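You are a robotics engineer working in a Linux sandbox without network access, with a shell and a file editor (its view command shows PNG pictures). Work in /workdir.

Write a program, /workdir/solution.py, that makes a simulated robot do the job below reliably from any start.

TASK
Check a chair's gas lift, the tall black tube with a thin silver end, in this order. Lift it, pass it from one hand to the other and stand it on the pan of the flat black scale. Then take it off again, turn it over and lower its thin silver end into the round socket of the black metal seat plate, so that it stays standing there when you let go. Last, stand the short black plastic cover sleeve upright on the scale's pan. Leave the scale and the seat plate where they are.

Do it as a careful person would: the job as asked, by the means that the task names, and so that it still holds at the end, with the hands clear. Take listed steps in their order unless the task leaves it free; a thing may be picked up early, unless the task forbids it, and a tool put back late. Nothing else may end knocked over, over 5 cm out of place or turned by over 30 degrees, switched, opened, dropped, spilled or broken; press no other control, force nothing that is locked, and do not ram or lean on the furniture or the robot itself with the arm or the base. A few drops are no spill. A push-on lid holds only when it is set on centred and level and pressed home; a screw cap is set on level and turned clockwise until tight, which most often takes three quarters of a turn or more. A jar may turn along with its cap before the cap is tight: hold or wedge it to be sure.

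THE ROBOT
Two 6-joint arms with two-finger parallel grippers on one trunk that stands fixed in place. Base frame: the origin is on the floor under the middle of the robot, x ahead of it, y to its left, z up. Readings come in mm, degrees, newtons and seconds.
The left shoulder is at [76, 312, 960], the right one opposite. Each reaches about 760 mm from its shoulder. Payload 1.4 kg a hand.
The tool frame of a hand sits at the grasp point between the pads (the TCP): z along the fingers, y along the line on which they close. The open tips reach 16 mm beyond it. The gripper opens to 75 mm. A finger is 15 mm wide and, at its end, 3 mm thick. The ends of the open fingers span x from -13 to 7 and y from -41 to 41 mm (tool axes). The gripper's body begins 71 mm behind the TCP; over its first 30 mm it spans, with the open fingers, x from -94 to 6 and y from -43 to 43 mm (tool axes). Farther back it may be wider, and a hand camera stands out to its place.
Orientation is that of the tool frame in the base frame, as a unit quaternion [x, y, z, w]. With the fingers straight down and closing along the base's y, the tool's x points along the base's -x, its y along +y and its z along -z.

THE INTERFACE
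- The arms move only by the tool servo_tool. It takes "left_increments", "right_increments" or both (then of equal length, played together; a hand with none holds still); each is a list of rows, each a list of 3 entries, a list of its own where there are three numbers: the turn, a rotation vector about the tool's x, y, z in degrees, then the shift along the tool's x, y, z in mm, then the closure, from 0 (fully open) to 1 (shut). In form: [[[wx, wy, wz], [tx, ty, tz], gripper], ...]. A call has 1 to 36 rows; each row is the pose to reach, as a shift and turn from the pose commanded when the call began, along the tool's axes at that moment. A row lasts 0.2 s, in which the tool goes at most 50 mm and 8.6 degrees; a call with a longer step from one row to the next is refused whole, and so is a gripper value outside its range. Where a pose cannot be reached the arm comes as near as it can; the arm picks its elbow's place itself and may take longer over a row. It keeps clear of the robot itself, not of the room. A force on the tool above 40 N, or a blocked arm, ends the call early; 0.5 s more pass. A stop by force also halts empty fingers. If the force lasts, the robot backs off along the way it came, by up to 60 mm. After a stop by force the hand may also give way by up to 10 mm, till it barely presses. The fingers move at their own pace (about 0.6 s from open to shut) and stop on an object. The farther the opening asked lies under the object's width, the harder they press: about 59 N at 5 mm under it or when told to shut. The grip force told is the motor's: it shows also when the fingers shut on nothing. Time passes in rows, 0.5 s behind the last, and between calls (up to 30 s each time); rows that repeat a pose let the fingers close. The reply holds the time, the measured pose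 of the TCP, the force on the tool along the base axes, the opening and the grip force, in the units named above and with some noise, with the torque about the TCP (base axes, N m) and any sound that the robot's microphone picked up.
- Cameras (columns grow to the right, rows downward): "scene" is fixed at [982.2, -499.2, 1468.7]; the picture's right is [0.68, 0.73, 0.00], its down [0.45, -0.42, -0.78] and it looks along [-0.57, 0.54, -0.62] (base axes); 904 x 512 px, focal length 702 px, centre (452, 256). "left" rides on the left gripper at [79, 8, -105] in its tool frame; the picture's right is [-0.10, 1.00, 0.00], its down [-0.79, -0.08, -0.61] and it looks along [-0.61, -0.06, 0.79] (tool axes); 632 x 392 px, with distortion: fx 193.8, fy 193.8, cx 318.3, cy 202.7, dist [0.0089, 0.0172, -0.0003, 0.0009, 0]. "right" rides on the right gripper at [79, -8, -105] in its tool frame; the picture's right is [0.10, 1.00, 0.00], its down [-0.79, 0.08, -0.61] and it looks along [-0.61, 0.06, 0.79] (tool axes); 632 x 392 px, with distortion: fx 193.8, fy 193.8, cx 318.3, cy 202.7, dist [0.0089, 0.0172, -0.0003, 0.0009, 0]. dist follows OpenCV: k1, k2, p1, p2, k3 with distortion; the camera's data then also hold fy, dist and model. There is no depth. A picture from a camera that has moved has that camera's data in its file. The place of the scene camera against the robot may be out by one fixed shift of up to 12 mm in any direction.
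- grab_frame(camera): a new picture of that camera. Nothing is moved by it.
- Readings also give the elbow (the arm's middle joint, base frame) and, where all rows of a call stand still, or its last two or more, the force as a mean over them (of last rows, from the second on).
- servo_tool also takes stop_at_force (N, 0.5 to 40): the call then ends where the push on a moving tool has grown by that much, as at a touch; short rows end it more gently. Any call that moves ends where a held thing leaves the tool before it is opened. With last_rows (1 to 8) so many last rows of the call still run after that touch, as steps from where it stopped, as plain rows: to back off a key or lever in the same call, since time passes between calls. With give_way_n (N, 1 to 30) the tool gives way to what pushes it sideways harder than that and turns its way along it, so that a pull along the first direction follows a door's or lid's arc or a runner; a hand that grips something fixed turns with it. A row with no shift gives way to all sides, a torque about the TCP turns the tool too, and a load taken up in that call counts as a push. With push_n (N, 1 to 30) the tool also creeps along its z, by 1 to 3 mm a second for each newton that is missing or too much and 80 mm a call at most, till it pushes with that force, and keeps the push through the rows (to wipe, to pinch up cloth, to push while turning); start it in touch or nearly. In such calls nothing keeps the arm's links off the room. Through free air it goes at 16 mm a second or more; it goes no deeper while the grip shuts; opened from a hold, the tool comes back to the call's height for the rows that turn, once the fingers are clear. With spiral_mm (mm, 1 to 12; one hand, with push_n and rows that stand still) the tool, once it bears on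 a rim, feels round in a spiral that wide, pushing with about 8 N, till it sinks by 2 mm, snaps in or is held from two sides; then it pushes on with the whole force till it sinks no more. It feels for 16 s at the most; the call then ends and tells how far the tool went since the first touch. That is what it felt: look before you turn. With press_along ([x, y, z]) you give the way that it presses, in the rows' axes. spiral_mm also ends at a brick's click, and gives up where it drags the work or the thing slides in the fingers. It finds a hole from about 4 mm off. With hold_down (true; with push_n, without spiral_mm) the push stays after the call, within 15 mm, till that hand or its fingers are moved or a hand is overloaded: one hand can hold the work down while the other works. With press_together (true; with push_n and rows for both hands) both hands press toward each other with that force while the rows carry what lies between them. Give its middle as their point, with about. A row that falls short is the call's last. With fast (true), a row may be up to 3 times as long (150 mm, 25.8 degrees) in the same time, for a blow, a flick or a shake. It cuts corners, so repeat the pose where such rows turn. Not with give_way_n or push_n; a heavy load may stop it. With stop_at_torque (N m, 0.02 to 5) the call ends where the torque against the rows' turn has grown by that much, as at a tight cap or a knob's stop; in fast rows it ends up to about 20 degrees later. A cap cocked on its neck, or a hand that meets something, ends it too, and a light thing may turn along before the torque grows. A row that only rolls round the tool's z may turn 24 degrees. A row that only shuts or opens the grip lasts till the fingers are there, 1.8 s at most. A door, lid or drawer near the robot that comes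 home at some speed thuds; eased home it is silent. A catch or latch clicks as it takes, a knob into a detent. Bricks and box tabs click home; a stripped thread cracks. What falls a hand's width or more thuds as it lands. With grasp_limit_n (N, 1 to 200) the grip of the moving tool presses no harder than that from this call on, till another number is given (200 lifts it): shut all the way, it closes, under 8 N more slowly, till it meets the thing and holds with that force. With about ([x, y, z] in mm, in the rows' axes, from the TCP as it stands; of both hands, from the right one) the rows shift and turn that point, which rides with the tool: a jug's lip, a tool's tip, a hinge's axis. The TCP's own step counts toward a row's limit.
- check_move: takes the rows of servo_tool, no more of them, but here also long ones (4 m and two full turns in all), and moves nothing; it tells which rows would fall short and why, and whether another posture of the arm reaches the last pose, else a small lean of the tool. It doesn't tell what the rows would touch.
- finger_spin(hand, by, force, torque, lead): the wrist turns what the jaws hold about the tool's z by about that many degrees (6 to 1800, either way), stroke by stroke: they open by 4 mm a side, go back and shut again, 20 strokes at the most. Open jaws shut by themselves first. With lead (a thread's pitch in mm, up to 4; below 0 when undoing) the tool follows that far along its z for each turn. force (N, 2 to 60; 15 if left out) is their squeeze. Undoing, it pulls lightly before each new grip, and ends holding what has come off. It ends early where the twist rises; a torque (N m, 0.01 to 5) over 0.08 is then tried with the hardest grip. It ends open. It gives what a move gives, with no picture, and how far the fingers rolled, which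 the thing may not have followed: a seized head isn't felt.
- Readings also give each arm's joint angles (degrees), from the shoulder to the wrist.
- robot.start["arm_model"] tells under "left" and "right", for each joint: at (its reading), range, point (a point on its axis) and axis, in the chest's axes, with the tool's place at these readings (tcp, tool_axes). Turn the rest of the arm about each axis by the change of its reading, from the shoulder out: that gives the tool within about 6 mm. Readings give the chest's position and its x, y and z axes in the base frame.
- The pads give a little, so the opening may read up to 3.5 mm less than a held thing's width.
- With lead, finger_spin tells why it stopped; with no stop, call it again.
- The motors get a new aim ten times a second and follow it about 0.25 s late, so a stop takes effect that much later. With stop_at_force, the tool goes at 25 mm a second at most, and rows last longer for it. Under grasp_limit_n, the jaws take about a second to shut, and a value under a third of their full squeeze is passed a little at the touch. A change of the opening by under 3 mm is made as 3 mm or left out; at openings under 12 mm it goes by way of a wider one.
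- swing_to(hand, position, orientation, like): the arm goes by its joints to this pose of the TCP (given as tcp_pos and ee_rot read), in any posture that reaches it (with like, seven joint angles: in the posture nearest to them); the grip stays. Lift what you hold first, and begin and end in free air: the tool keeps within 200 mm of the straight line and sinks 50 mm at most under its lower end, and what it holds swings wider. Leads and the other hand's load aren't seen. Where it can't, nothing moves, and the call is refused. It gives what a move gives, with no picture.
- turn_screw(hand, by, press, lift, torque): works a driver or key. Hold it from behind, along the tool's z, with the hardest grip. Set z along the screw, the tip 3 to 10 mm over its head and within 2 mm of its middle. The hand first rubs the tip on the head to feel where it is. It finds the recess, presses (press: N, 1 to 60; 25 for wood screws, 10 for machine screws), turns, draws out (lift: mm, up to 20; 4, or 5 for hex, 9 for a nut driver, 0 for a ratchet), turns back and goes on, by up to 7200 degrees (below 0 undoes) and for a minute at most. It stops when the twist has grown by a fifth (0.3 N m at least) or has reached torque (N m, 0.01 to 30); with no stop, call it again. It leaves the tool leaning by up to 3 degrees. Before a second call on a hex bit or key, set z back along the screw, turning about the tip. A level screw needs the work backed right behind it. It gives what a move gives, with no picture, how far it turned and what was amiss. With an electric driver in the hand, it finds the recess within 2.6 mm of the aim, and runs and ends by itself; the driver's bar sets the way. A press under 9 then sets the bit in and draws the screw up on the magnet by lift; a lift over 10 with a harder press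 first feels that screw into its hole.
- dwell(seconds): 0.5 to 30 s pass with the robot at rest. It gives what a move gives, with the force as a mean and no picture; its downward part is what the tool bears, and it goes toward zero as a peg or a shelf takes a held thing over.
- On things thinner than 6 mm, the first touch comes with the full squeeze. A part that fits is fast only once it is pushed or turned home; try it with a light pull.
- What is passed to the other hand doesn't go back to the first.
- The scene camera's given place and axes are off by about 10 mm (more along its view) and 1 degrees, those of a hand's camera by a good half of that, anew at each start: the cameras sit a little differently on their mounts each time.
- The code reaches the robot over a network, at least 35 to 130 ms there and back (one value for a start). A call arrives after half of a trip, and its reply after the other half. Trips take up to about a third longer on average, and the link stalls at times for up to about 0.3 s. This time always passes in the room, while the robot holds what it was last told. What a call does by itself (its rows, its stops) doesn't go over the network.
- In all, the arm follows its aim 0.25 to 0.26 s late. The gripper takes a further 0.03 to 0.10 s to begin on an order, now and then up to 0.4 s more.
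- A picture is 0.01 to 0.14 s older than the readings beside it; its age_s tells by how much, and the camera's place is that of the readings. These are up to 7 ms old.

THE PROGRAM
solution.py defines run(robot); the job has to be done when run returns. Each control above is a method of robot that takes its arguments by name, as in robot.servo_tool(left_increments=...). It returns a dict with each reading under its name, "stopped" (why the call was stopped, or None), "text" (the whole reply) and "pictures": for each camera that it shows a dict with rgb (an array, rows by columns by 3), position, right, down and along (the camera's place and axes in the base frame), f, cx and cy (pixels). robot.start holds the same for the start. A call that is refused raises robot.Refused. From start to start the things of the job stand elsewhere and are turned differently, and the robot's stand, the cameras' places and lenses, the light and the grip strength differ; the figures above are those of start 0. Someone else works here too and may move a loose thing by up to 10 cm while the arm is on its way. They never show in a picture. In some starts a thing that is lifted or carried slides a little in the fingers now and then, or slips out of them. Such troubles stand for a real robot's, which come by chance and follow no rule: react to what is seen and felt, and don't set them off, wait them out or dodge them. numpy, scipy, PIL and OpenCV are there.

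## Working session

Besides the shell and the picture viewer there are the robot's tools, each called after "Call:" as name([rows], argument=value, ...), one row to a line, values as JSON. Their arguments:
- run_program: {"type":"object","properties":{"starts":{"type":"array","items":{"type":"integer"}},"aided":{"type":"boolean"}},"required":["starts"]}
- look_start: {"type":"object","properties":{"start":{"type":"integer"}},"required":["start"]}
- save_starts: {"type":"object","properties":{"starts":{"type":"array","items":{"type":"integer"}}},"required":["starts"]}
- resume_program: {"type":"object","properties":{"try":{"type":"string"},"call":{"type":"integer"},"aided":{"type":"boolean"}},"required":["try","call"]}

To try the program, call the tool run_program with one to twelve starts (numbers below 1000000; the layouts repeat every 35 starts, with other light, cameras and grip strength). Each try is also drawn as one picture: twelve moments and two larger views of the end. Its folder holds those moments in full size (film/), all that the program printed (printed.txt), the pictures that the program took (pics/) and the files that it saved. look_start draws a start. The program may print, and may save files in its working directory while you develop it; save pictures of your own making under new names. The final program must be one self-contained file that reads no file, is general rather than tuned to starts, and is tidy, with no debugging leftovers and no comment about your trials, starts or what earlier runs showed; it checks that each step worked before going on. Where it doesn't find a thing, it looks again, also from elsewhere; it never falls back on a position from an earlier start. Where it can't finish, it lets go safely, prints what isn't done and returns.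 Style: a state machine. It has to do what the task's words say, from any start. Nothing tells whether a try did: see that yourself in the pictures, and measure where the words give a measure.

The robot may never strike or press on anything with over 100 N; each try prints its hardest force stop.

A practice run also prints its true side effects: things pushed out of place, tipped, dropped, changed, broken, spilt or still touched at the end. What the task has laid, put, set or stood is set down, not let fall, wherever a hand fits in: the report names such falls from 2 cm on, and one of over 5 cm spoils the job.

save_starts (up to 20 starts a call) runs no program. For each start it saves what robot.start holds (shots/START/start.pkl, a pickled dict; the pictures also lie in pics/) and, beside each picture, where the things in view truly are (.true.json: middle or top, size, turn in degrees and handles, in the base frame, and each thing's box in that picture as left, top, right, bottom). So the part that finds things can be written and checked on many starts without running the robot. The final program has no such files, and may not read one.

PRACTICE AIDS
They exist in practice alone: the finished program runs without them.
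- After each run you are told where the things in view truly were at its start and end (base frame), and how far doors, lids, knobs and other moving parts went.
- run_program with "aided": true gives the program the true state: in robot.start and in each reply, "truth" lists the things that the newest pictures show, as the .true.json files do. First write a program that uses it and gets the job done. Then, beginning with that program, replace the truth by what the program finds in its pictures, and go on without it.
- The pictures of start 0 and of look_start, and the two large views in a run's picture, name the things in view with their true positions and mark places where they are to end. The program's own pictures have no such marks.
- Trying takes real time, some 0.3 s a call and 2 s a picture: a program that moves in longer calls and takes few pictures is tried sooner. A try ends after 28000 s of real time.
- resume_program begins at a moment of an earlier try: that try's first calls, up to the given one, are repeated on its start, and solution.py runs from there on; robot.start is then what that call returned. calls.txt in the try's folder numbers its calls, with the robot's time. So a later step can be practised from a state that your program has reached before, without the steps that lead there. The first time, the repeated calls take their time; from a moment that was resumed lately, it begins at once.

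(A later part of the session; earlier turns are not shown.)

```bash
cd /workdir; cat src/d_arm.py src/e_world.py
```

```text
# ---------------------------------------------------------------- the arms

class Trouble(Exception):
    """A step did not go as it should."""


def camera_pose(picture):
    axes = np.column_stack([picture["right"], picture["down"], picture["along"]])
    return pose(Rotation.from_matrix(axes).as_matrix(), picture["position"])


def between(a, b, step=2.5):
    return np.linspace(a, b, int(np.abs(b - a).max() / step) + 2)


def eased(poses, mm, degrees):
    """Indices into a dense list of poses that make rows with a gentle start and a creeping stop."""
    steps = np.array([gap_between(a, b) for a, b in zip(poses, poses[1:])]) / [mm, degrees]
    way, marks = np.r_[0, np.cumsum(np.linalg.norm(steps, axis=1) + 1e-6)], [0.0]
    while marks[-1] < way[-1]:
        marks.append(marks[-1] + np.clip(min(len(marks) / 3, 0.3 * (way[-1] - marks[-1])), 0.07, 1))
    return np.interp(marks[1:], way, np.arange(len(way)))


def play(commands, **options):
    """Send equally long lists of commanded postures, one for each arm that is to move, and come to rest."""
    arms = list(commands)
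    commands = {arm: np.clip(np.r_[c, [c[-1]] * 2], arm.kin.low + 0.3, arm.kin.high - 0.3) for arm, c in commands.items()}
    while len(commands[arms[0]]):
        reply = arms[0].robot.servo_tool(**{arm.name + "_increments": arm.rows(commands[arm][:36]) for arm in arms}, **options)
        short = re.search(r"out of reach.*?row (\d+).*", reply["text"])
        done = int(short[1]) if short else 36
        for arm in arms:
            arm.aim, commands[arm] = commands[arm][:done][-1], commands[arm][done:]
        for arm in (arms[0], arms[0].other):
            arm.read(reply)
        if reply["stopped"] or short:
            for arm in arms:
                arm.aim = arm.q if reply["stopped"] else arm.aim
                arm.sore_spots.append(arm.q)
            raise Trouble(reply["stopped"] or short[0])


class Arm:
    """One arm: what it reads, what it was told, and where its hand truly is.

    The true hand is the read posture plus an error in each joint, a shift of the whole and a
    small turn of the tool; these twelve errors are learnt from the pictures. They tend to cancel
    where the hand points down in front of the shoulder. The joints are springs with friction, so
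    a command has to lead its posture; each joint's law for that is learnt from the moves."""

    HAND_DOWN = np.array([0, 10, -5, 85, 0, 0.0])
    FIRST_DOUBT = np.array([0.7, 0.7, 0.9, 3.0, 1.8, 2.0, 3.0, 3.0, 3.0, 0.4, 0.4, 0.4])
    PLAY = np.array([0.2, 0.25, 0.25, 0.6, 0.6, 0.6, 0.9, 0.9, 0.9, 0.15, 0.15, 0.15])
    STIFFNESS = np.array([80.0, 80, 80, 10, 10, 10])
    FRICTION = np.array([[0.17, 0.02, 0.18, 0.2, 0.17, 0.2], [0.06, 0.068, 0.065, 0.035, 0.035, 0.05]])
    OWN_WEIGHT, OWN_BALANCE = np.array([0, 33, 15, 8, 8, 0.0]), (-44, 0, -110)
    RUN_UP = np.array([0.35, 0.3, 0.5, 0.6, 0.6, 0.6])
    TREMOR = np.array([0.5, -1.2, 0.9, -1.0, 1.0, 1.0])

    def __init__(self, robot, name):
        self.robot, self.name, self.other = robot, name, None
        self.kin = Kinematics(robot.start["arm_model"][name], np.array(robot.start["chest position"]))
        root = np.diag(self.FIRST_DOUBT)
        root[6:9, :6] = -self.twists(self.HAND_DOWN)[:3] * self.FIRST_DOUBT[:6]
        self.error, self.doubt = np.zeros(12), root @ root.T
        self.law = np.c_[np.ones(6), self.FRICTION.T, np.zeros(6)]
        self.law_doubt = np.tile(np.diag([0.05, 0.07, 0.012, 0.2]) ** 2, (6, 1, 1))
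        self.closure, self.load, self.bearing, self.sample_view = 0.0, None, 0.0, None
        self.hand, self.sore_spots = Node(np.eye(4)), []
        self.read(robot.start)
        self.aim, self.seen_at = self.q, self.q
        self.nominal_mount = inverse(self.hand.world()) @ camera_pose(robot.start["pictures"][name])
        self.mount = Node(self.nominal_mount, spread(4.5, 4.5, 5.5, 0.35, 0.35, 0.35), self.hand)

    def read(self, reply):
        self.gap = reply[self.name + "_finger_gap"]
        q = self.kin.posture(reply[self.name + "_joint angles"])
        J = self.twists(q)[:3]
        self.q = q + J.T @ np.linalg.solve(J @ J.T + 4 * np.eye(3), reply[self.name + "_tcp_pos"] - self.kin.forward(q)[:3, 3])
        self.place_hand()

    # -- where the hand truly is

    def twists(self, q, point=(0, 0, 0)):
        """The shift of a point of the tool, and the tool's turn, for one degree of each joint."""
        shoulder, elbow, pitch, centre, link, T = self.kin.chain(q)
        axes = np.stack([0 * elbow + UP] + [link[..., 1]] * 3 + [link[..., 2], T[..., :3, 2]], -2)
        pivots = np.stack([0 * elbow + self.kin.foot, shoulder, elbow, pitch, centre, centre], -2)
        at = T[..., :3, 3] + T[..., :3, :3] @ np.asarray(point, float)
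        return np.swapaxes(np.concatenate([np.radians(np.cross(axes, at[..., None, :] - pivots)), axes], -1), -1, -2)

    def pose_at(self, q):
        """Where the hand truly is at read postures."""
        return pose(None, self.error[6:9]) @ self.kin.forward(q + self.error[:6]) @ pose(rot(self.error[9:]))

    def posture_for(self, T):
        """The read postures that truly put the hand at T, and by how much they are out of reach."""
        q, short = self.kin.solve(pose(None, -self.error[6:9]) @ T @ pose(rot(-self.error[9:])))
        return q - self.error[:6], short

    def place_hand(self):
        T = self.pose_at(self.q)
        self.doubt_root = np.linalg.cholesky(self.doubt)
        ways = np.c_[self.twists(self.q + self.error[:6]), np.eye(6, 3), np.r_[np.zeros((3, 3)), T[:3, :3]]]
        self.hand.reset(T, ways @ self.doubt_root)

    def loosen(self, share):
        self.doubt = self.doubt + np.diag((share * self.PLAY) ** 2)
        self.place_hand()

    def before_looking(self):
        moved = np.abs(self.q - self.seen_at).max()
        self.loosen(min(0.05 + 0.25 * min(moved, 1) + moved / 40, 1.3))
        self.seen_at = self.q

    def after_looking(self):
        """Take over what was found out about the hand."""
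        T = self.hand.world()
        self.error = self.error + self.doubt_root @ self.hand.z
        self.doubt = self.doubt_root @ self.hand.covariance @ self.doubt_root.T + 1e-6 * np.eye(12)
        bare = self.kin.forward(self.q + self.error[:6])
        self.error[6:] = np.r_[T[:3, 3] - bare[:3, 3], rotvec(bare[:3, :3].T @ T[:3, :3])]
        self.place_hand()

    # -- bulk

    LINKS, FINGERS, CAMERA, LOAD = slice(4), slice(6, 10), 15, slice(16, None)

    def hand_capsules(self, gap=None):
        """The fingers, the gripper's body, the camera's stalk and the camera, in the tool frame."""
        y = (self.gap if gap is None else gap) / 2
        eye = self.nominal_mount[:3, 3] + [5, 0, -7]
        fingers = [[1, s * (y + 2), 10, 1, s * (y + 10), -52, 6] for s in (-1, 1)]
        fingers += [[-6, s * (y + 2), 9, -52, s * (y + 10), -58, 7] for s in (-1, 1)]
        wide = max(y + 8, 30)
        return np.array(fingers + [[x, -wide, -88, x, wide, -88, 18] for x in (-10, -44, -78)]
                        + [[-44, 0, -115, -44, 0, -160, 33], [-20, 0, -150, *eye, 7], [*eye, *eye, 12]])

    def capsules(self, q, gap=None, load=None):
        """Capsules round the arm at read postures: its links, the wrist, the hand, then a load (shape, grip)."""
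        shoulder, elbow, pitch, centre, link, _ = self.kin.chain(q + self.error[:6])
        pitch, centre = pitch + self.error[6:9], centre + self.error[6:9]
        crank = elbow + 33 * unit(np.cross(pitch - elbow, link[..., 1])) + 0.16 * (pitch - elbow)
        links = [(shoulder - 70 * UP, shoulder, 45), (shoulder, elbow, 45),
                 (crank - 26 * link[..., 1], crank + 26 * link[..., 1], 50), (crank, pitch, 46),
                 (pitch, centre, 36), (centre, centre + 45 * link[..., 2], 33)]
        links = np.stack([np.concatenate([a, b, np.full(a.shape[:-1] + (1,), r)], -1) for a, b, r in links], -2)
        parts = self.hand_capsules(gap)
        if load is not None:
            parts = np.r_[parts, moved_capsules(load[1], load[0].capsules)]
        T = self.pose_at(q)
        ends = [np.einsum("...ij,kj->...ki", T[..., :3, :3], parts[:, k:k + 3]) + T[..., None, :3, 3] for k in (0, 3)]
        return np.concatenate([links, np.concatenate(ends + [0 * ends[0][..., :1] + parts[:, 6:]], -1)], -2)

    def carried(self):
        return None if self.load is None else (self.load.shape, self.load.local())

    def holds(self):
        return self.closure > 0 and self.gap > 12

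    # -- moving

    def wind_up(self, q, point, weight):
        """The degrees by which each joint's spring is wound up to bear a weight at a point of the tool."""
        rise = self.twists(q + self.error[:6], point)[..., 2, :]
        return np.degrees(np.degrees(rise) / 1000 * weight / self.STIFFNESS)

    def sag(self, q, load):
        """The degrees by which each joint's command has to lead to bear a load (shape, grip)."""
        return 0 * q if load is None else self.wind_up(q, apply(load[1], load[0].BALANCE * UP), load[0].WEIGHT)

    def terms(self, q, way):
        """The terms of the joints' laws: sag, plain friction, friction that grows with torque, an offset."""
        sag = self.sag(q, self.carried()) * self.bearing
        torque = np.abs(sag + self.wind_up(q, self.OWN_BALANCE, self.OWN_WEIGHT))
        return np.stack([sag, 0 * sag + way, torque * way, 0 * sag + 1], -1)

    def command(self, q, way=0.0):
        """The commands that hold postures, with the borne share of the load, when reached going one way."""
        return q + (self.terms(q, way) * self.law).sum(-1)

    def learn(self, way, noise, moved):
        """Bring the joints' laws into line with where a move through free air came to rest."""
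        miss = self.aim - self.command(self.q, way)
        if np.abs(miss).max() < 2.0 and self.kin.bend(self.q) > 28:
            self.law_doubt = self.law_doubt + np.diag([0, 0.3, 0, 1]) ** 2 * (0.08 + min(moved / 80, 0.25)) ** 2
            h = self.terms(self.q, way)
            spread_h = np.einsum("jab,jb->ja", self.law_doubt, h)
            gain = spread_h / ((h * spread_h).sum(1) + noise ** 2)[:, None]
            self.law = self.law + gain * miss[:, None]
            self.law[:, 1:3] = np.maximum(self.law[:, 1:3], [0.02, 0.01])
            self.law_doubt = self.law_doubt - gain[:, :, None] * spread_h[:, None, :]

    def rows(self, commands):
        steps = inverse(self.kin.forward(self.aim)) @ self.kin.forward(commands)
        return [[rotvec(step[:3, :3]).tolist(), step[:3, 3].tolist(), self.closure] for step in steps]

    def follow(self, path, mm=28.0, degrees=5.5, free=True):
        """Go through read postures; free says that nothing is touched on the way."""
        corners = np.r_[[self.q], path]
        dense = np.concatenate([[self.q]] + [between(a, b, 1.0)[1:] for a, b in zip(corners, corners[1:])])
        resting, anchor = self.command(self.q), self.q
        ways = [np.clip((self.aim - resting) / (self.command(self.q, 1.0) - resting), -1, 1)]
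        for q in dense[1:]:
            moves = np.abs(q - anchor) > 0.04
            ways.append(np.where(moves, np.sign(q - anchor), ways[-1]))
            anchor = np.where(moves, q, anchor)
        commands = np.r_[[self.aim], self.command(dense[1:], np.array(ways[1:]))]
        at = eased(self.kin.forward(commands), mm, degrees)
        play({self: np.column_stack([np.interp(at, np.arange(len(dense)), column) for column in commands.T])})
        if free:
            moved = np.abs(self.q - dense[0])
            self.learn(ways[-1], np.where(moved > 0.1, 0.03 + mm / 250, 0.2), moved.max())

    def line(self, T, mm=16.0, free=True):
        """Bring the hand straight to a pose."""
        here = self.hand.world()
        path = self.posture_for(np.array([blend(here, T, s) for s in np.linspace(0, 1, 13)[1:]]))[0]
        if np.abs(np.diff(np.r_[[self.q], path], axis=0)).max() > 28 or self.kin.slack(path).min() < -3:
            raise Trouble(f"the {self.name} arm can't go straight on")
        self.follow(path, mm, mm / 5, free)

    def run_up(self, start, end):
        """Come to a posture from beyond another, with every joint going one way: that repeats best."""
        self.follow([start - self.RUN_UP * np.where(end - start > -0.15, 1, -1), end], 7.0, 1.4)

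    def go_on(self, start, end, count=20):
        """Carry the last move on, slowly, by the step between two postures."""
        play({self: np.linspace(self.aim, self.aim + self.command(end) - self.command(start), count + 1)[1:]})

    def tremble(self, count=10):
        """A dying tremor, which frees what sticks."""
        s = np.arange(count + 1)[:, None]
        play({self: self.aim + self.TREMOR * (-1) ** s * (1 - s / count)})

    def shift_load(self, bearing, T=None, count=7):
        """Commands that take up or give off the load's weight, with the hand where it is or at T."""
        self.bearing = bearing
        self.loosen(1.0)
        return np.linspace(self.aim, self.command(self.q if T is None else self.posture_for(T)[0]), count + 1)[1:]

    def wait(self, rows, **options):
        play({self: np.array([self.aim] * rows)}, **options)

    def grip(self, closure, **options):
        self.closure = closure
        self.wait(4, **options)


# ---------------------------------------------------------------- what stands where

AREA = (220, 988, -768, 640)
POLE = np.array([[0, 0, 860, 0, 0, 1600, 35.0]])
HALF_TURN, HEAD_DOWN, ON_ITS_SIDE = (pose(rot(turn)) for turn in ([0, 0, 180], [180, 0, 0], [0, 90, 0]))
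NO_CAPSULES = np.zeros((0, 7))
PLAIN, LIKELY = 0.62, 0.45


def spun(place, spins):
    """A place turned about its own z axis by each of some angles."""
    S = np.tile(np.eye(4), np.shape(spins) + (1, 1))
    S[..., :3, :3] = turn_about(2, spins)
    return place @ S


def lying(shape, headings):
    """Poses of a round thing on its side, with its balance point over the origin."""
    return spun(pose(None, shape.RADIUS * UP), headings) @ ON_ITS_SIDE @ pose(None, -shape.BALANCE * UP)


def upright(T):
    return bool(abs(T[2, 2]) > 0.9)


def levelled(shape, T):
    """The nearest pose in which a thing truly stands or lies, and the point that it is turned about."""
    if upright(T):
        return turned(T, align(T[:3, 2], UP * np.sign(T[2, 2])), T[:3, 3]), T[:3, 3]
    middle = apply(T, shape.BALANCE * UP)
    return turned(T, align(T[:3, 2], T[:3, 2] * [1, 1, 0]), middle), middle


def along(T, heights):
    """Points on the axis of a thing at poses T."""
    return T[..., None, :3, 3] + np.asarray(heights, float)[:, None] * T[..., None, :3, 2]


def slide_of(grip, mm):
    """A held thing may slide along the pads and swivel between them, but hardly anything else."""
    tight = min(mm, 4)
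    return spread(mm, 0.12 * tight, 0.5 * mm, 0.08 * tight, 0.5 * mm, 0.1 * tight, about=-grip[:3, 3])


def unsure(body):
    return np.abs(body.root).max() > 3


class World:
    """The cameras and the things, kept up to date by fitting their outlines to pictures."""

    SHAPES = (Plate(), Scale(), Lift(), Cover())

    def __init__(self, robot, arms):
        self.robot, self.arms = robot, arms
        self.scene = Node(camera_pose(robot.start["pictures"]["scene"]), spread(10, 10, 10, 0.7, 0.7, 0.7))
        self.chest = Node(np.eye(4), shape=Chest())
        self.things, self.views, self.sightings = {}, {}, []
        xs, ys = np.arange(AREA[0], AREA[1], 10), np.arange(AREA[2], AREA[3], 10)
        self.cells = grid_of(xs, ys, [TABLE])
        self.bare, self.room = np.zeros((len(ys), len(xs)), bool), np.zeros((len(ys) + 2, len(xs) + 2))

    def rest(self, shape, T, mm):
        """Note that a thing rests at about this pose."""
        self.things[type(shape)] = Node(T, self.play_of(shape, T, mm), shape=shape)
        return self.things[type(shape)]

    def forget(self, body):
        del self.things[type(body.shape)]

    def missing(self):
        return [shape for shape in self.SHAPES if type(shape) not in self.things]

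    def play_of(self, shape, T, mm):
        """The ways in which a thing that rests at T may be off."""
        if shape.slab is not None:
            return spread(mm, mm, 0, 0, 0, mm / 2.5)
        if upright(T):
            lean = 0.7 * mm * (T[2, 2] < 0)
            return spread(mm, mm, 0, lean, lean, 0, about=shape.LENGTH * T[:3, 2])
        propped = mm * self.propped(shape, T)
        return spread(mm, mm, propped, propped / 2, propped / 2, mm / 2, about=shape.BALANCE * T[:3, 2])

    def propped(self, shape, T):
        """Whether a fallen thing lies partly on a flat one."""
        return self.off_flats(along(T, np.linspace(0, 1.7, 6) * shape.BALANCE)).min() < 0

    def bulk(self, but=None):
        return np.concatenate([NO_CAPSULES] + [moved_capsules(body.world(), body.shape.capsules)
                                               for body in self.things.values() if body is not but])

    def beside(self, kind, points):
        """How far points lie outside a flat thing's footprint."""
        if kind not in self.things:
            return np.full(len(points), np.inf)
        body = self.things[kind]
        return (np.abs(apply(inverse(body.world()), points)[:, :2]) - body.shape.slab[:2]).max(1)

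    def off_flats(self, points):
        return np.minimum(self.beside(Scale, points), self.beside(Plate, points))

    def seat(self, tip_height=Plate.FLOOR_HEIGHT):
        """The lift's pose head down over the socket, with its tip at a height over the table."""
        return pose(None, apply(self.things[Plate].world(), Plate.SOCKET) + (tip_height + Lift.LENGTH) * UP) @ HEAD_DOWN

    def tip(self):
        """Where the lift's tip is, from the point of the table under the socket."""
        return apply(self.things[Lift].world(), Lift.LENGTH * UP) - apply(self.things[Plate].world(), Plate.SOCKET)

    def in_socket(self):
        return self.things[Lift].parent is None and np.linalg.norm(self.tip() - Plate.FLOOR_HEIGHT * UP) < 8

    def on_pan(self, body):
        T = inverse(self.things[Scale].world()) @ body.world()
        inside = np.abs(T[:3, 3] - Scale.PAN) < np.r_[Scale.PAN_SIZE / 2 - body.shape.RADIUS + 3, 5]
        return body.parent is None and T[2, 2] > 0.9 and inside.all()

    # -- pictures

    def view(self, camera, picture=None):
        """A picture, new unless one is given, with what the robot itself hides of it."""
        picture = picture or self.robot.grab_frame(camera=camera)["pictures"][camera]
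        blockers = [POLE]
        for arm in self.arms.values():
            capsules = arm.capsules(arm.q) + [0, 0, 0, 0, 0, 0, 5]
            blockers.append(capsules[arm.LINKS] if arm.name == camera else capsules)
        view = View(picture, self.scene if camera == "scene" else self.arms[camera].mount, np.concatenate(blockers))
        if camera != "scene":
            fingers, to_camera = Fingers(self.arms[camera].gap), inverse(view.node.local())
            for part in fingers.sides(fingers.BULK) + [fingers.BODY]:
                hull = cv2.convexHull(np.clip(view.pixels(apply(to_camera, part)), -2000, 2000).astype(np.int32))
                cv2.fillConvexPoly(view.clear, hull, 0)
                cv2.polylines(view.clear, [hull], True, 0, 5)
        return view

    def register_scene(self):
        """Pin the scene camera to the robot's own beam."""
        self.views = {"scene": self.view("scene")}
        sightings = [Sighting(self.views["scene"], self.chest)]
        search(sightings, [self.scene])
        refine(sightings, [self.scene])
        self.scene.commit(spread(3, 3, 3, 0.2, 0.2, 0.2))

    def calibrate_mount(self, arm, pictures):
        """Find a camera on its mount from its open fingers; gives how well they fit."""
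        fingers = Node(np.eye(4), parent=arm.hand, shape=Fingers(arm.gap))
        sightings = [Sighting(View(picture, arm.mount), fingers) for picture in pictures]
        arm.mount.reset(arm.nominal_mount, arm.mount.root)
        search(sightings, [arm.mount], ((4, 1.0), (2, 0.5), (2, 0.25), (2, 0.1)), 6000)
        refine(sightings, [arm.mount])
        arm.sample_view = self.view(arm.name, pictures[-1])
        return max(hits / count for hits, count, _ in (s.support() for s in sightings))

    def look(self, *cameras):
        """Take pictures and bring the hands and the things into line with them; gives what has been moved."""
        for arm in self.arms.values():
            if arm.load is not None:
                arm.load.commit(slide_of(arm.load.local(), min(0.3 + np.abs(arm.q - arm.seen_at).max() / 3, 4)))
            arm.before_looking()
        self.views = {camera: self.view(camera) for camera in ("scene",) + cameras}
        moved = self.follow_up([self.views["scene"]])
        self.fit()
        more = self.follow_up(list(self.views.values())) if cameras else []
        if self.reconsider() or more:
            self.fit()
        return moved + more

    def sightings_of(self, body, views=None):
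        others = [b for b in self.things.values() if type(b.shape) is not type(body.shape)]
        return [Sighting(view, body, others) for view in views or self.views.values()]

    def fit(self):
        bodies = list(self.things.values())
        self.sightings = [s for body in bodies for s in self.sightings_of(body)]
        self.sightings = [s for s in self.sightings + self.sightings_of(self.chest, [self.views["scene"]]) if s.trace() > 6]
        loose = [body for body in bodies if body.parent is None and unsure(body)]
        for body in loose:
            search([s for s in self.sightings if s.body is body and s.view.node is self.scene], [body])
        unplaced = [arm.hand for arm in self.arms.values()]
        for arm in sorted(self.arms.values(), key=lambda a: a.load is not None):
            unplaced.remove(arm.hand)
            own = [s for s in self.sightings if (s.body.rides_on(arm.hand) or s.view.node.rides_on(arm.hand))
                   and not any(s.body.rides_on(hand) for hand in unplaced)]
            if own:
                anchors = [s for s in self.sightings if s.body in loose and s.view.node is self.scene]
                search(own + anchors, [arm.hand] + loose + [body for body in bodies if body is arm.load], WIDE_SEARCH, 5000)
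        refine(self.sightings, [self.scene] + [arm.hand for arm in self.arms.values()] + bodies)
        self.scene.commit(spread(0.3, 0.3, 0.3, 0.02, 0.02, 0.02))
        for arm in self.arms.values():
            arm.after_looking()
        for body in bodies:
            body.commit(self.play_of(body.shape, body.local(), 0.4) if body.parent is None else slide_of(body.local(), 0.1))

    def shown(self, body, view):
        """The share of a thing's outline that a picture bears out; None where too little of it should show."""
        hits, count, lost = support(self.sightings_of(body, [view]))
        return hits / (count - 0.7 * lost) if count - 0.7 * lost > 25 else None

    def confirms(self, body, camera=None, share=0.55):
        """Whether one of the last pictures, or a camera's, clearly shows the thing where it is taken to be."""
        return any((self.shown(body, view) or 0) > share for name, view in self.views.items() if camera in (None, name))

    def follow_up(self, views):
        """Find again what none of the pictures shows in its place; gives what has been moved."""
        moved = []
        for body in list(self.things.values()):
            T, shape = body.world(), body.shape
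            shares = {view: share for view in views if (share := self.shown(body, view)) is not None}
            astray = shares and max(shares.values()) < (0.35 if shape.slab is None else 0.65)
            if astray and body.parent is None and T[2, 2] > -0.9 and not unsure(body):
                places = [self.find(shape, view, apply(T, shape.BALANCE * UP), not upright(T))[1] for view in shares]
                fit, place = max(((self.rating(Node(P, shape=shape), views), P) for P in places), key=lambda f: f[0])
                if fit > max(0.5, self.rating(body, views) + 0.2):
                    moved.append(self.rest(shape, place, 4).shape)
        return moved

    def reconsider(self):
        """Try whether a load has slid far in the fingers, or a flat thing lies the other way round."""
        changed = False
        for body in self.things.values():
            if body.parent is not None:
                rival = Node(body.local(), slide_of(body.local(), 16), body.parent, body.shape)
                search(self.sightings_of(rival), [rival], WIDE_SEARCH)
                refine(self.sightings_of(rival), [rival])
                root = slide_of(rival.local(), 2)
            elif body.shape.slab is not None:
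                rival, root = Node(body.local() @ HALF_TURN, shape=body.shape), body.root
            else:
                continue
            if (support(self.sightings_of(rival)) - support(self.sightings_of(body))) @ [1, -0.5, 0.3] > 8:
                body.reset(rival.local(), root)
                changed = True
        return changed

    # -- searching

    def rating(self, body, views):
        """The share of an outline that lies on edges; less where little of it shows or it isn't black."""
        sightings = self.sightings_of(body, views)
        if isinstance(body.shape, Lift) and not upright(body.world()):
            sightings += [Sighting(s.view, Node(body.world(), shape=Rod()), s.others) for s in sightings]
        hits, count, _ = support(sightings)
        dark = 1.0 if isinstance(body.shape, Scale) else min(1.0, 0.3 + max(blackness(view, body) for view in views))
        return hits / (count + 25) * dark

    def plausibility(self, shape, T):
        """Once the table is mapped, a lost thing is likelier on its bare part than beyond what is known."""
        if shape.slab is not None or not self.bare.any():
            return 0.0
        points = apply(T, shape.black)
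        return np.where(self.elbow_room(points) > 0, 0.15, -0.12 * (self.off_flats(points) > 20)).mean()

    def ground(self, shape, spots):
        """The heights at which a thing could rest at spots; nan where another is in the way."""
        if shape.slab is not None:
            return np.where(self.beside(Plate if isinstance(shape, Scale) else Scale, spots) > 70, TABLE, np.nan)
        heights = TABLE + Scale.HEIGHT * (self.beside(Scale, spots) < 0)
        return np.where(self.beside(Plate, spots) > (10 if isinstance(shape, Cover) else -45), heights, np.nan)

    def find(self, shape, view, near=None, fallen=False):
        """Search for a thing, all over or near a point; gives how well the best place fits, and its pose."""
        area = AREA if near is None else (near[0] - 128, near[0] + 127, near[1] - 128, near[1] + 127)
        two_ways = shape.slab is not None or fallen
        rests = lying(shape, np.arange(0, 180, 8)) if fallen else spun(np.eye(4), np.arange(0, 180 if two_ways else 1, 6))
        fits = [(0.0, np.eye(4))]
        for T in scan(view, shape, rests, area, lambda spots: self.ground(shape, spots)):
            middle = apply(T, shape.BALANCE * UP * fallen)
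            for start in (T, turned(T, HALF_TURN[:3, :3], middle))[:1 + two_ways]:
                body = Node(start, np.c_[self.play_of(shape, start, 9), spread(0, 0, 3, 0, 0, 0)], shape=shape)
                sighting = self.sightings_of(body, [view])
                if fallen:
                    search(sighting, [body], tries=800)
                refine(sighting, [body], (6, 4, 2))
                place = raised(body.world(), -3 * body.z[-1])
                if fallen and not self.propped(shape, place):
                    place, point = levelled(shape, place)
                    place = raised(place, TABLE + shape.RADIUS - point[2])
                fits.append((self.rating(body, [view]) + self.plausibility(shape, place), place))
        return max(fits, key=lambda fit: fit[0])

    def seek(self, shape, view):
        """Search a picture for a thing that may stand, lie or sit in the socket."""
        fits = [self.find(shape, view)]
        if isinstance(shape, Lift) and Plate in self.things:
            fits.append((self.rating(Node(self.seat(), shape=shape), [view]), self.seat()))
        if shape.slab is None and max(fit for fit, _ in fits) < 0.75:
            fits.append(self.find(shape, view, fallen=True))
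        return max(fits, key=lambda fit: fit[0])

    # -- the table

    def map_table(self, view):
        """Note the cells that a picture shows to be bare table: those that look like most of it."""
        beside = self.off_flats(self.cells)
        seen = view.sees(self.cells, self.bulk() + [0, 0, 0, 0, 0, 0, 3]) & (beside > 0)
        seen &= apply(inverse(self.things[Scale].world()), self.cells)[:, 1] > -Scale.slab[1]
        near = seen & (beside < 150)
        if near.sum() > 80:
            colours = np.log(cv2.blur(view.rgb, (3, 3))[view.index(view.project(self.cells))] + 8.0)
            off = colours - np.median(colours[near], axis=0)
            bright = off.mean(1)
            alike = (np.abs(bright + 0.1) < 0.45) & (np.abs(off - bright[:, None]).max(1) < 0.08)
            self.bare |= (seen & alike).reshape(self.bare.shape)
            self.room = 10 * cv2.distanceTransform(np.pad(cv2.medianBlur(self.bare.astype(np.uint8), 3), 1), cv2.DIST_L2, 5) - 5

    def elbow_room(self, points):
        """How far points lie from anything that is not known to be bare table."""
        index = np.rint((points[..., :2] - self.cells[0, :2]) / 10).astype(int) + 1
        index = np.clip(index, 0, np.array(self.room.shape[::-1]) - 1)
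        return self.room[index[..., 1], index[..., 0]]
```

```bash
cd /workdir; cat src/f_plan.py src/g_hands.py
```

```text
# ---------------------------------------------------------------- choosing postures and ways

CLUTTER_HEIGHT, ENOUGH = 110.0, 15.0


def box_distance(capsules, T, low, high):
    """Distances from capsules to a box given in the frame T."""
    a, b = apply(inverse(T), capsules[..., :3]), apply(inverse(T), capsules[..., 3:6])
    points = a[..., None, :] + np.linspace(0, 1, 6)[:, None] * (b - a)[..., None, :]
    outside = np.maximum(low - points, points - high)
    distance = np.linalg.norm(np.maximum(outside, 0), axis=-1) + np.minimum(outside.max(-1), 0)
    return distance.min(-1) - capsules[..., 6]


def capsule_distance(moving, fixed):
    """Distances from each moving capsule to the nearest fixed one."""
    m = moving[..., None, :]
    if len(fixed) == 0:
        return np.full(moving.shape[:-1], np.inf)
    return (segment_distance(m[..., :3], m[..., 3:6], fixed[:, :3], fixed[:, 3:6]) - m[..., 6] - fixed[:, 6]).min(-1)


def rooms(world, arm, q, load=None, gap=None, skip=None, other_q=None):
    """For each capsule of an arm at postures: the room to what is flat, and to everything else."""
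    moving = arm.capsules(q, gap, load)
    fixed = [POLE, arm.other.capsules(arm.other.q if other_q is None else other_q) + [0, 0, 0, 0, 0, 0, 6]]
    below = np.minimum(moving[..., 2], moving[..., 5]) - moving[..., 6] - TABLE
    for body in world.things.values():
        if body is not arm.load and body is not skip:
            fixed.append(moved_capsules(body.world(), body.shape.capsules))
            if body.shape.slab is not None:
                below = np.minimum(below, box_distance(moving, body.world(), -body.shape.slab, body.shape.slab))
    room = capsule_distance(moving, np.concatenate(fixed))
    room[..., 2:] = np.minimum(room[..., 2:], box_distance(moving[..., 2:, :], np.eye(4), Chest.LOW, Chest.HIGH))
    ahead, behind = moving[..., arm.CAMERA:, None, :], moving[..., None, arm.LINKS, :]
    fold = segment_distance(ahead[..., :3], ahead[..., 3:6], behind[..., :3], behind[..., 3:6]) - ahead[..., 6] - behind[..., 6]
    room[..., arm.CAMERA:] = np.minimum(room[..., arm.CAMERA:], fold.min(-1))
    return below, room


def clearance(world, arm, q):
    """The least room round an arm and its load at postures."""
    return np.minimum(*rooms(world, arm, q, arm.carried())).min(-1)


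def headroom(world, arm, q):
    """How far an arm and its load stay from what may stand where the table isn't known to be bare."""
    capsules = arm.capsules(q, load=arm.carried())[..., arm.LINKS.stop:, :]
    ends = capsules[..., :6].reshape(capsules.shape[:-1] + (2, 3))
    if Lift in world.things:
        room = np.maximum(ends[..., 2] - TABLE - CLUTTER_HEIGHT, world.elbow_room(ends))
    else:
        room = ends[..., 2] - TABLE - Lift.LENGTH
    return (room.min(-1) - capsules[..., 6]).min(-1)


def find_way(world, arm, goal):
    """Postures that lead to the goal with room to spare; less of it is asked near both ends."""
    def room_at(q):
        return np.stack([clearance(world, arm, q), headroom(world, arm, q)], -1)

    def clear(a, b):
        q = between(a, b)
        away = np.abs(q[:, None] - ends).max(-1)
        need = (end_room - 3 + away[..., None] * [0.8, 1.5]).min(1)
        return (room_at(q) >= np.minimum(need, margins)).all()

    ends = np.array([arm.q, goal])
    end_room = room_at(ends)
    for margins in ((28, 10), (22, -np.inf), (12, -np.inf)):
        way = [goal] if clear(arm.q, goal) else detour(arm, goal, clear)
        if way:
            return way
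    raise Trouble(f"the {arm.name} arm finds no clear way")


def detour(arm, goal, clear, turns=700):
    """Grow trees of postures from both ends until they meet, and cut the way's corners."""
    random, start = np.random.default_rng(1), arm.q
    trees = [[[start]], [[goal]]]
    for turn in range(turns):
        grown, facing = trees[turn % 2], trees[1 - turn % 2]
        aim = start + random.uniform() * (goal - start) + random.normal(size=6) * min(8 + turn / 10, 50)
        aim = np.clip(aim, arm.kin.low + 8, arm.kin.high - 8)
        branch = min(grown, key=lambda b: np.abs(b[-1] - aim).sum())
        aim = branch[-1] + (aim - branch[-1]) * min(1, random.uniform(8, 30) / np.abs(aim - branch[-1]).max())
        if ease_of(arm, aim, arm.carried()) < 4 or not clear(branch[-1], aim):
            continue
        grown.append(branch + [aim])
        other = min(facing, key=lambda b: np.abs(b[-1] - aim).sum())
        if clear(aim, other[-1]):
            way = grown[-1] + other[::-1] if turn % 2 == 0 else other + grown[-1][::-1]
            kept = [0]
            while kept[-1] < len(way) - 1:
                last = kept[-1]
                kept.append(next(k for k in range(len(way) - 1, last, -1) if k == last + 1 or clear(way[last], way[k])))
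            return [way[k] for k in kept[1:]]
    return None


def grip_of(height, dip, depth=0.0, flipped=False):
    """The pose in the tool frame of an upright round thing, taken with dipped fingers.

    The grasp point is at a height and a depth beyond the thing's axis; flipped gives the grip
    that has dipped fingers when the thing is upside down."""
    R = (HEAD_DOWN[:3, :3] if flipped else np.eye(3)) @ tool_axes(0.0, dip)
    return inverse(pose(R, [depth, 0, height]))


def raised(T, mm):
    T = np.array(T)
    T[..., 2, 3] += mm
    return T


def backed(T, mm):
    return T @ pose(None, [0, 0, -mm])


def ease_of(arm, q, load=None):
    """The degrees left to a joint limit, a straight elbow or a wrist that lines up two joints."""
    slack = np.minimum(arm.kin.slack(q), arm.kin.slack(q + arm.sag(q, load)))
    return np.min([slack, 78 - np.abs(q[..., 4]), (arm.kin.bend(q + arm.error[:6]) - 9.5) / 2.5], axis=0)


def ease(arm, T, load=None):
    """How easy tool poses are; below zero they are out of reach."""
    q, short = arm.posture_for(T)
    return np.minimum(ease_of(arm, q, load) - short / 2, ENOUGH)


def rate(world, arm, stages, cost=0.0, most=1200, **situation):
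    """Score ways of doing something; each stage is (tool poses, load), with one pose for each way.

    A way gets marks up to ENOUGH for its ease, its room over what is flat and its room elsewhere,
    and each has to be above zero. Its score is what the marks lack, plus its cost, below zero.
    The fingers, the camera and the load need less room, and the load may rest on what is flat."""
    marks = np.zeros((3, len(stages[0][0])))
    marks[0] = np.min([ease(arm, T, load) for T, load in stages], axis=0)
    order = np.argsort(np.where(marks[0] > 0, cost - marks[0], np.inf))[:most]
    marks[1:, order] = ENOUGH
    for T, load in stages:
        below, room = rooms(world, arm, arm.posture_for(T[order])[0], load, **situation)
        below[:, np.r_[arm.FINGERS, arm.CAMERA - 1, arm.CAMERA]] *= 4
        below[:, arm.LOAD] += 100
        room[:, arm.FINGERS] *= 1.5
        room[:, arm.LOAD] *= 2
        marks[1:, order] = np.minimum(marks[1:, order], np.min([below, room], axis=-1) / 2)
    return np.where((marks > 0).all(0), (marks - ENOUGH).sum(0) - cost, -np.inf)


def strain(arm, T):
    """A cost that favours straight wrists and short moves, and shuns postures in which the arm was held up."""
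    q = arm.posture_for(T)[0]
    sore = sum(np.exp(-(np.abs(q - spot).max(-1) / 15) ** 2) for spot in arm.sore_spots)
    return 0.03 * np.abs(q[..., 4]) + 0.01 * np.abs(q - arm.q).max(-1) + 6 * sore


def lookout(world, arm, points, other_q):
    """A posture from which an arm's camera sees points well, across the scene camera's line of sight."""
    random, count, middle = np.random.default_rng(1), 8000, points.mean(0)
    heading, dip = random.uniform(-180, 180, count), random.uniform(12, 70, count)
    sight, distance = tool_axes(heading, dip)[..., 2], random.uniform(200, 600, count)
    T = np.tile(np.eye(4), (count, 1, 1))
    T[:, :3, :3] = tool_axes(heading + random.uniform(-40, 40, count), dip + random.uniform(5, 40, count))
    eyes = middle - distance[:, None] * sight
    T[:, :3, 3] = eyes - T[:, :3, :3] @ arm.mount.local()[:3, 3]
    easy = ease(arm, T) > 8
    T, eyes, heading, distance = T[easy], eyes[easy], heading[easy], distance[easy]
    q = arm.posture_for(T)[0]
    other = arm.other.capsules(other_q, load=arm.other.carried())
    below, room = rooms(world, arm, q, other_q=other_q)
    room = np.min([below - 20, room, capsule_distance(arm.capsules(q), other) - 25], axis=(0, 2))
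    local = np.einsum("nji,nkj->nki", (T @ arm.mount.local())[:, :3, :3], points - eyes[:, None])
    seen = arm.sample_view.clear[arm.sample_view.index(arm.sample_view.pixels(local))] > 0
    blockers = np.r_[other[:arm.CAMERA], world.bulk(arm.other.load)]
    blockers = blockers[(segment_distance(points[:, None], points[:, None], blockers[:, :3], blockers[:, 3:6]) > blockers[:, 6]).all(0)]
    gaps = segment_distance(eyes[:, None, None], points[None, :, None], blockers[:, :3], blockers[:, 3:6]) - blockers[:, 6]
    score = (seen & (gaps.min(-1) > 8)).mean(1) ** 2 / (distance + 150) * (room > 32) * (headroom(world, arm, q) > 12)
    score *= 0.25 + np.abs(np.sin(np.radians(heading) - np.arctan2(*(middle - world.scene.world()[:3, 3])[1::-1])))
    return q[(score * (1 - np.abs(q - arm.q).max(-1) / 900)).argmax()] if score.any() else None


# ---------------------------------------------------------------- taking and putting

SPINS, LEANS = np.arange(-180, 180, 3.0), np.array([0, -6, 6, -12, 12.0])
STANDOFF, HOVER = 70.0, 45.0


def spins_for(T):
    """The turns about a thing's own axis from which a hand may come."""
    if upright(T):
        return SPINS
    down = T[:3, :3].T @ -UP
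    return np.degrees(np.arctan2(down[1], down[0])) + np.r_[LEANS, -20, 20, -28, 28]


class Hands:
    """The skills that the job is made of."""

    PARKED = np.array([42, -15, 0, 85, 0, 0.0])

    def __init__(self, robot):
        self.robot = robot
        self.left, self.right = Arm(robot, "left"), Arm(robot, "right")
        self.left.other, self.right.other = self.right, self.left
        self.arms = (self.left, self.right)
        self.world = World(robot, {arm.name: arm for arm in self.arms})

    def mirrored(self, arm, q):
        """A posture of the left arm, for either."""
        return np.array(q, float) * ([1] * 6 if arm is self.left else [-1, 1, 1, 1, -1, -1])

    def go(self, arm, q):
        """Move to a posture by a clear way, more gently with a load."""
        if np.abs(q - arm.q).max() > 1.5:
            arm.follow(find_way(self.world, arm, q), *((32.0, 6.0) if arm.load is None else (24.0, 4.5)))

    def park(self, arm):
        self.go(arm, self.mirrored(arm, self.PARKED))

    def draw_back(self, arm):
        """Take a hand, with what it holds, straight away from what it is close to."""
        here = arm.hand.world()
        moves = [raised(here, HOVER), raised(backed(here, HOVER / 2), HOVER / 2)]
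        for T in [backed(here, STANDOFF), backed(here, HOVER)] * (arm.load is None) + moves:
            room = clearance(self.world, arm, np.array([arm.q, arm.posture_for(T)[0]]))
            if ease(arm, T, arm.carried()) > -3 and room[1] > min(room[0] - 3, 5):
                return arm.line(T)

    # -- looking

    def look(self, *arms):
        """Look with the scene camera and those of some arms; things that have gone astray are trouble."""
        for arm in self.arms:
            if arm.load is not None and not arm.holds():
                raise Trouble(f"the {arm.load.shape.name} has left the fingers")
        moved = self.world.look(*(arm.name for arm in arms))
        if moved:
            raise Trouble(f"the {moved[0].name} has been moved")

    def sight(self, body, arm, *watchers):
        """Look, and look again with an open mind, until an arm's camera bears out where a thing is."""
        for doubt, share in ((0, 0.58), (2.5, 0.52), (4, 0.45)):
            if doubt:
                arm.loosen(doubt)
                if body.parent is not None:
                    body.commit(slide_of(body.local(), 4 * doubt))
            self.look(arm, *watchers)
            blind = self.world.shown(body, self.world.views[arm.name]) is None
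            if self.world.confirms(body, None if blind or body.parent is not None else arm.name, share):
                return
        if body.parent is None:
            self.world.forget(body)
        raise Trouble(f"the {body.shape.name} isn't seen where it should be")

    def watch(self, arm, points, other_q):
        """Bring an arm's camera to where it sees points, out of the way of a posture of the other arm."""
        q = lookout(self.world, arm, points, other_q)
        if q is not None:
            self.go(arm, q)

    # -- taking

    def hold_for(self, arm, body, grips):
        """The best way for an arm to take a thing with one of some (grip, cost): score, grip, spin."""
        best, spins = (-np.inf, None, None), spins_for(body.world())
        for grip, cost in sorted(grips, key=lambda g: g[1]):
            if -cost > best[0]:
                T = spun(body.world(), spins) @ inverse(grip)
                stages = [(T, None), (backed(T, STANDOFF), None), (raised(T, HOVER), (body.shape, grip))]
                score = rate(self.world, arm, stages, cost + strain(arm, T), gap=75, skip=body,
                             other_q=self.mirrored(arm.other, self.PARKED))
                best = max(best, (score.max(), grip, spins[score.argmax()]), key=lambda hold: hold[0])
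        return best

    def close_on(self, arm, body, grip, spin):
        """Come up to a thing in steps, correcting by sight, and close the fingers on it."""
        def wish():
            return spun(body.world(), spin) @ inverse(grip)

        def goal(back):
            return arm.pose_at(arm.posture_for(backed(wish(), back))[0])

        def astray(back, share=1.0):
            off = share * apply(inverse(goal(back)), arm.hand.world()[:3, 3])
            return abs(off[1]) > np.clip((75 - width) / 6, 1.3, 3.5) or np.linalg.norm(off) > (8 if back else 3)

        width = 2 * (Lift.ROD if inverse(grip)[2, 3] > Lift.TUBE else body.shape.RADIUS)
        watchers = [arm.other] * (body.parent is not None)
        above = raised(goal(STANDOFF), HOVER)
        if not watchers and gap_between(arm.hand.world(), above)[0] > 100 and ease(arm, above) > 2:
            if clearance(self.world, arm, arm.posture_for(above)[0]) > 25:
                self.go(arm, arm.posture_for(above)[0])
                self.look(arm)
        self.go(arm, arm.posture_for(goal(STANDOFF))[0])
        for back in (STANDOFF, 32.0, 0.0):
            if back < STANDOFF:
                arm.line(goal(back), free=back > 0)
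            self.sight(body, arm, *watchers)
            if ease(arm, wish()) < -1:
                raise Trouble(f"the {body.shape.name} needs another grip")
            for _ in range(3):
                if astray(back) and not astray(back, 0.1):
                    arm.line(goal(back), 8.0, free=back > 0)
            if astray(back, 0.25):
                arm.sore_spots.append(arm.q)
                raise Trouble(f"the {arm.name} hand is held up")
        arm.grip(1.0, grasp_limit_n=body.shape.SQUEEZE)
        if not width - 9 < arm.gap < width + 5:
            raise Trouble(f"the {arm.name} fingers didn't close on the {body.shape.name}")
        grip = inverse(arm.hand.world()) @ body.world()
        grip = turned(grip, align(grip[:3, 2], grip[:3, 2] * [1, 0, 1]), apply(grip, inverse(grip)[2, 3] * UP))
        grip[1, 3] = 0
        body.parent, arm.load = arm.hand, body
        body.reset(grip, slide_of(grip, 2.0))

    def take(self, arm, body, grip, spin):
        self.park(arm.other)
        self.close_on(arm, body, grip, spin)
        play({arm: arm.shift_load(1.0)})
        arm.line(raised(arm.hand.world(), HOVER))
        self.sight(body, arm)

    # -- putting

    def place_for(self, arm, places, cost):
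        """The best of some places for what an arm holds."""
        T, load = places @ inverse(arm.load.local()), arm.carried()
        stages = [(T, load), (raised(T, HOVER), load), (backed(T, STANDOFF), None)]
        score = rate(self.world, arm, stages, cost + strain(arm, T), gap=75)
        if not np.isfinite(score).any():
            raise Trouble(f"the {arm.name} arm has no place for the {arm.load.shape.name}")
        return places[score.argmax()]

    def put(self, arm, place):
        """Set what an arm holds down at a place, let go and draw back; gives the thing at rest."""
        body = arm.load
        self.go(arm, arm.posture_for(raised(place @ inverse(body.local()), HOVER))[0])
        self.sight(body, arm)
        arm.line(raised(place @ inverse(body.local()), 14))
        self.look(arm)
        self.touch_down(arm, place)
        height = levelled(body.shape, place)[1][2]
        arm.hand.measured(levelled(body.shape, body.world())[1], height, 1.5)
        arm.after_looking()
        self.look(arm)
        T, point = levelled(body.shape, body.world())
        if gap_between(T, body.world())[1] > 3:
            arm.line(T @ inverse(body.local()), 6.0, free=False)
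        return self.let_go(arm, raised(T, height - point[2]), 5)

    def touch_down(self, arm, place, depths=(9, 18, 28, 40)):
        """Lower a load onto a place until something bears it, and leave its weight to that."""
        body = arm.load
        for depth in depths:
            T = raised(place @ inverse(body.local()), -depth)
            arm.line(T, 7.0, free=False)
            if arm.hand.world()[2, 3] > T[2, 3] + 5:
                reached = shifted(place, levelled(body.shape, body.world())[1] - levelled(body.shape, place)[1])
                return play({arm: arm.shift_load(0.0, raised(reached @ inverse(body.local()), -1.5))})
        raise Trouble(f"nothing bears the {body.shape.name}")

    def let_go(self, arm, T, mm):
        """Open the fingers on a thing that rests within some mm of T, draw back and see that it stays."""
        shape, arm.load = arm.load.shape, None
        body = self.world.rest(shape, T, mm)
        arm.grip(0.0)
        arm.loosen(0.8)
        arm.line(backed(arm.hand.world(), STANDOFF))
        self.sight(body, arm)
        return body
```

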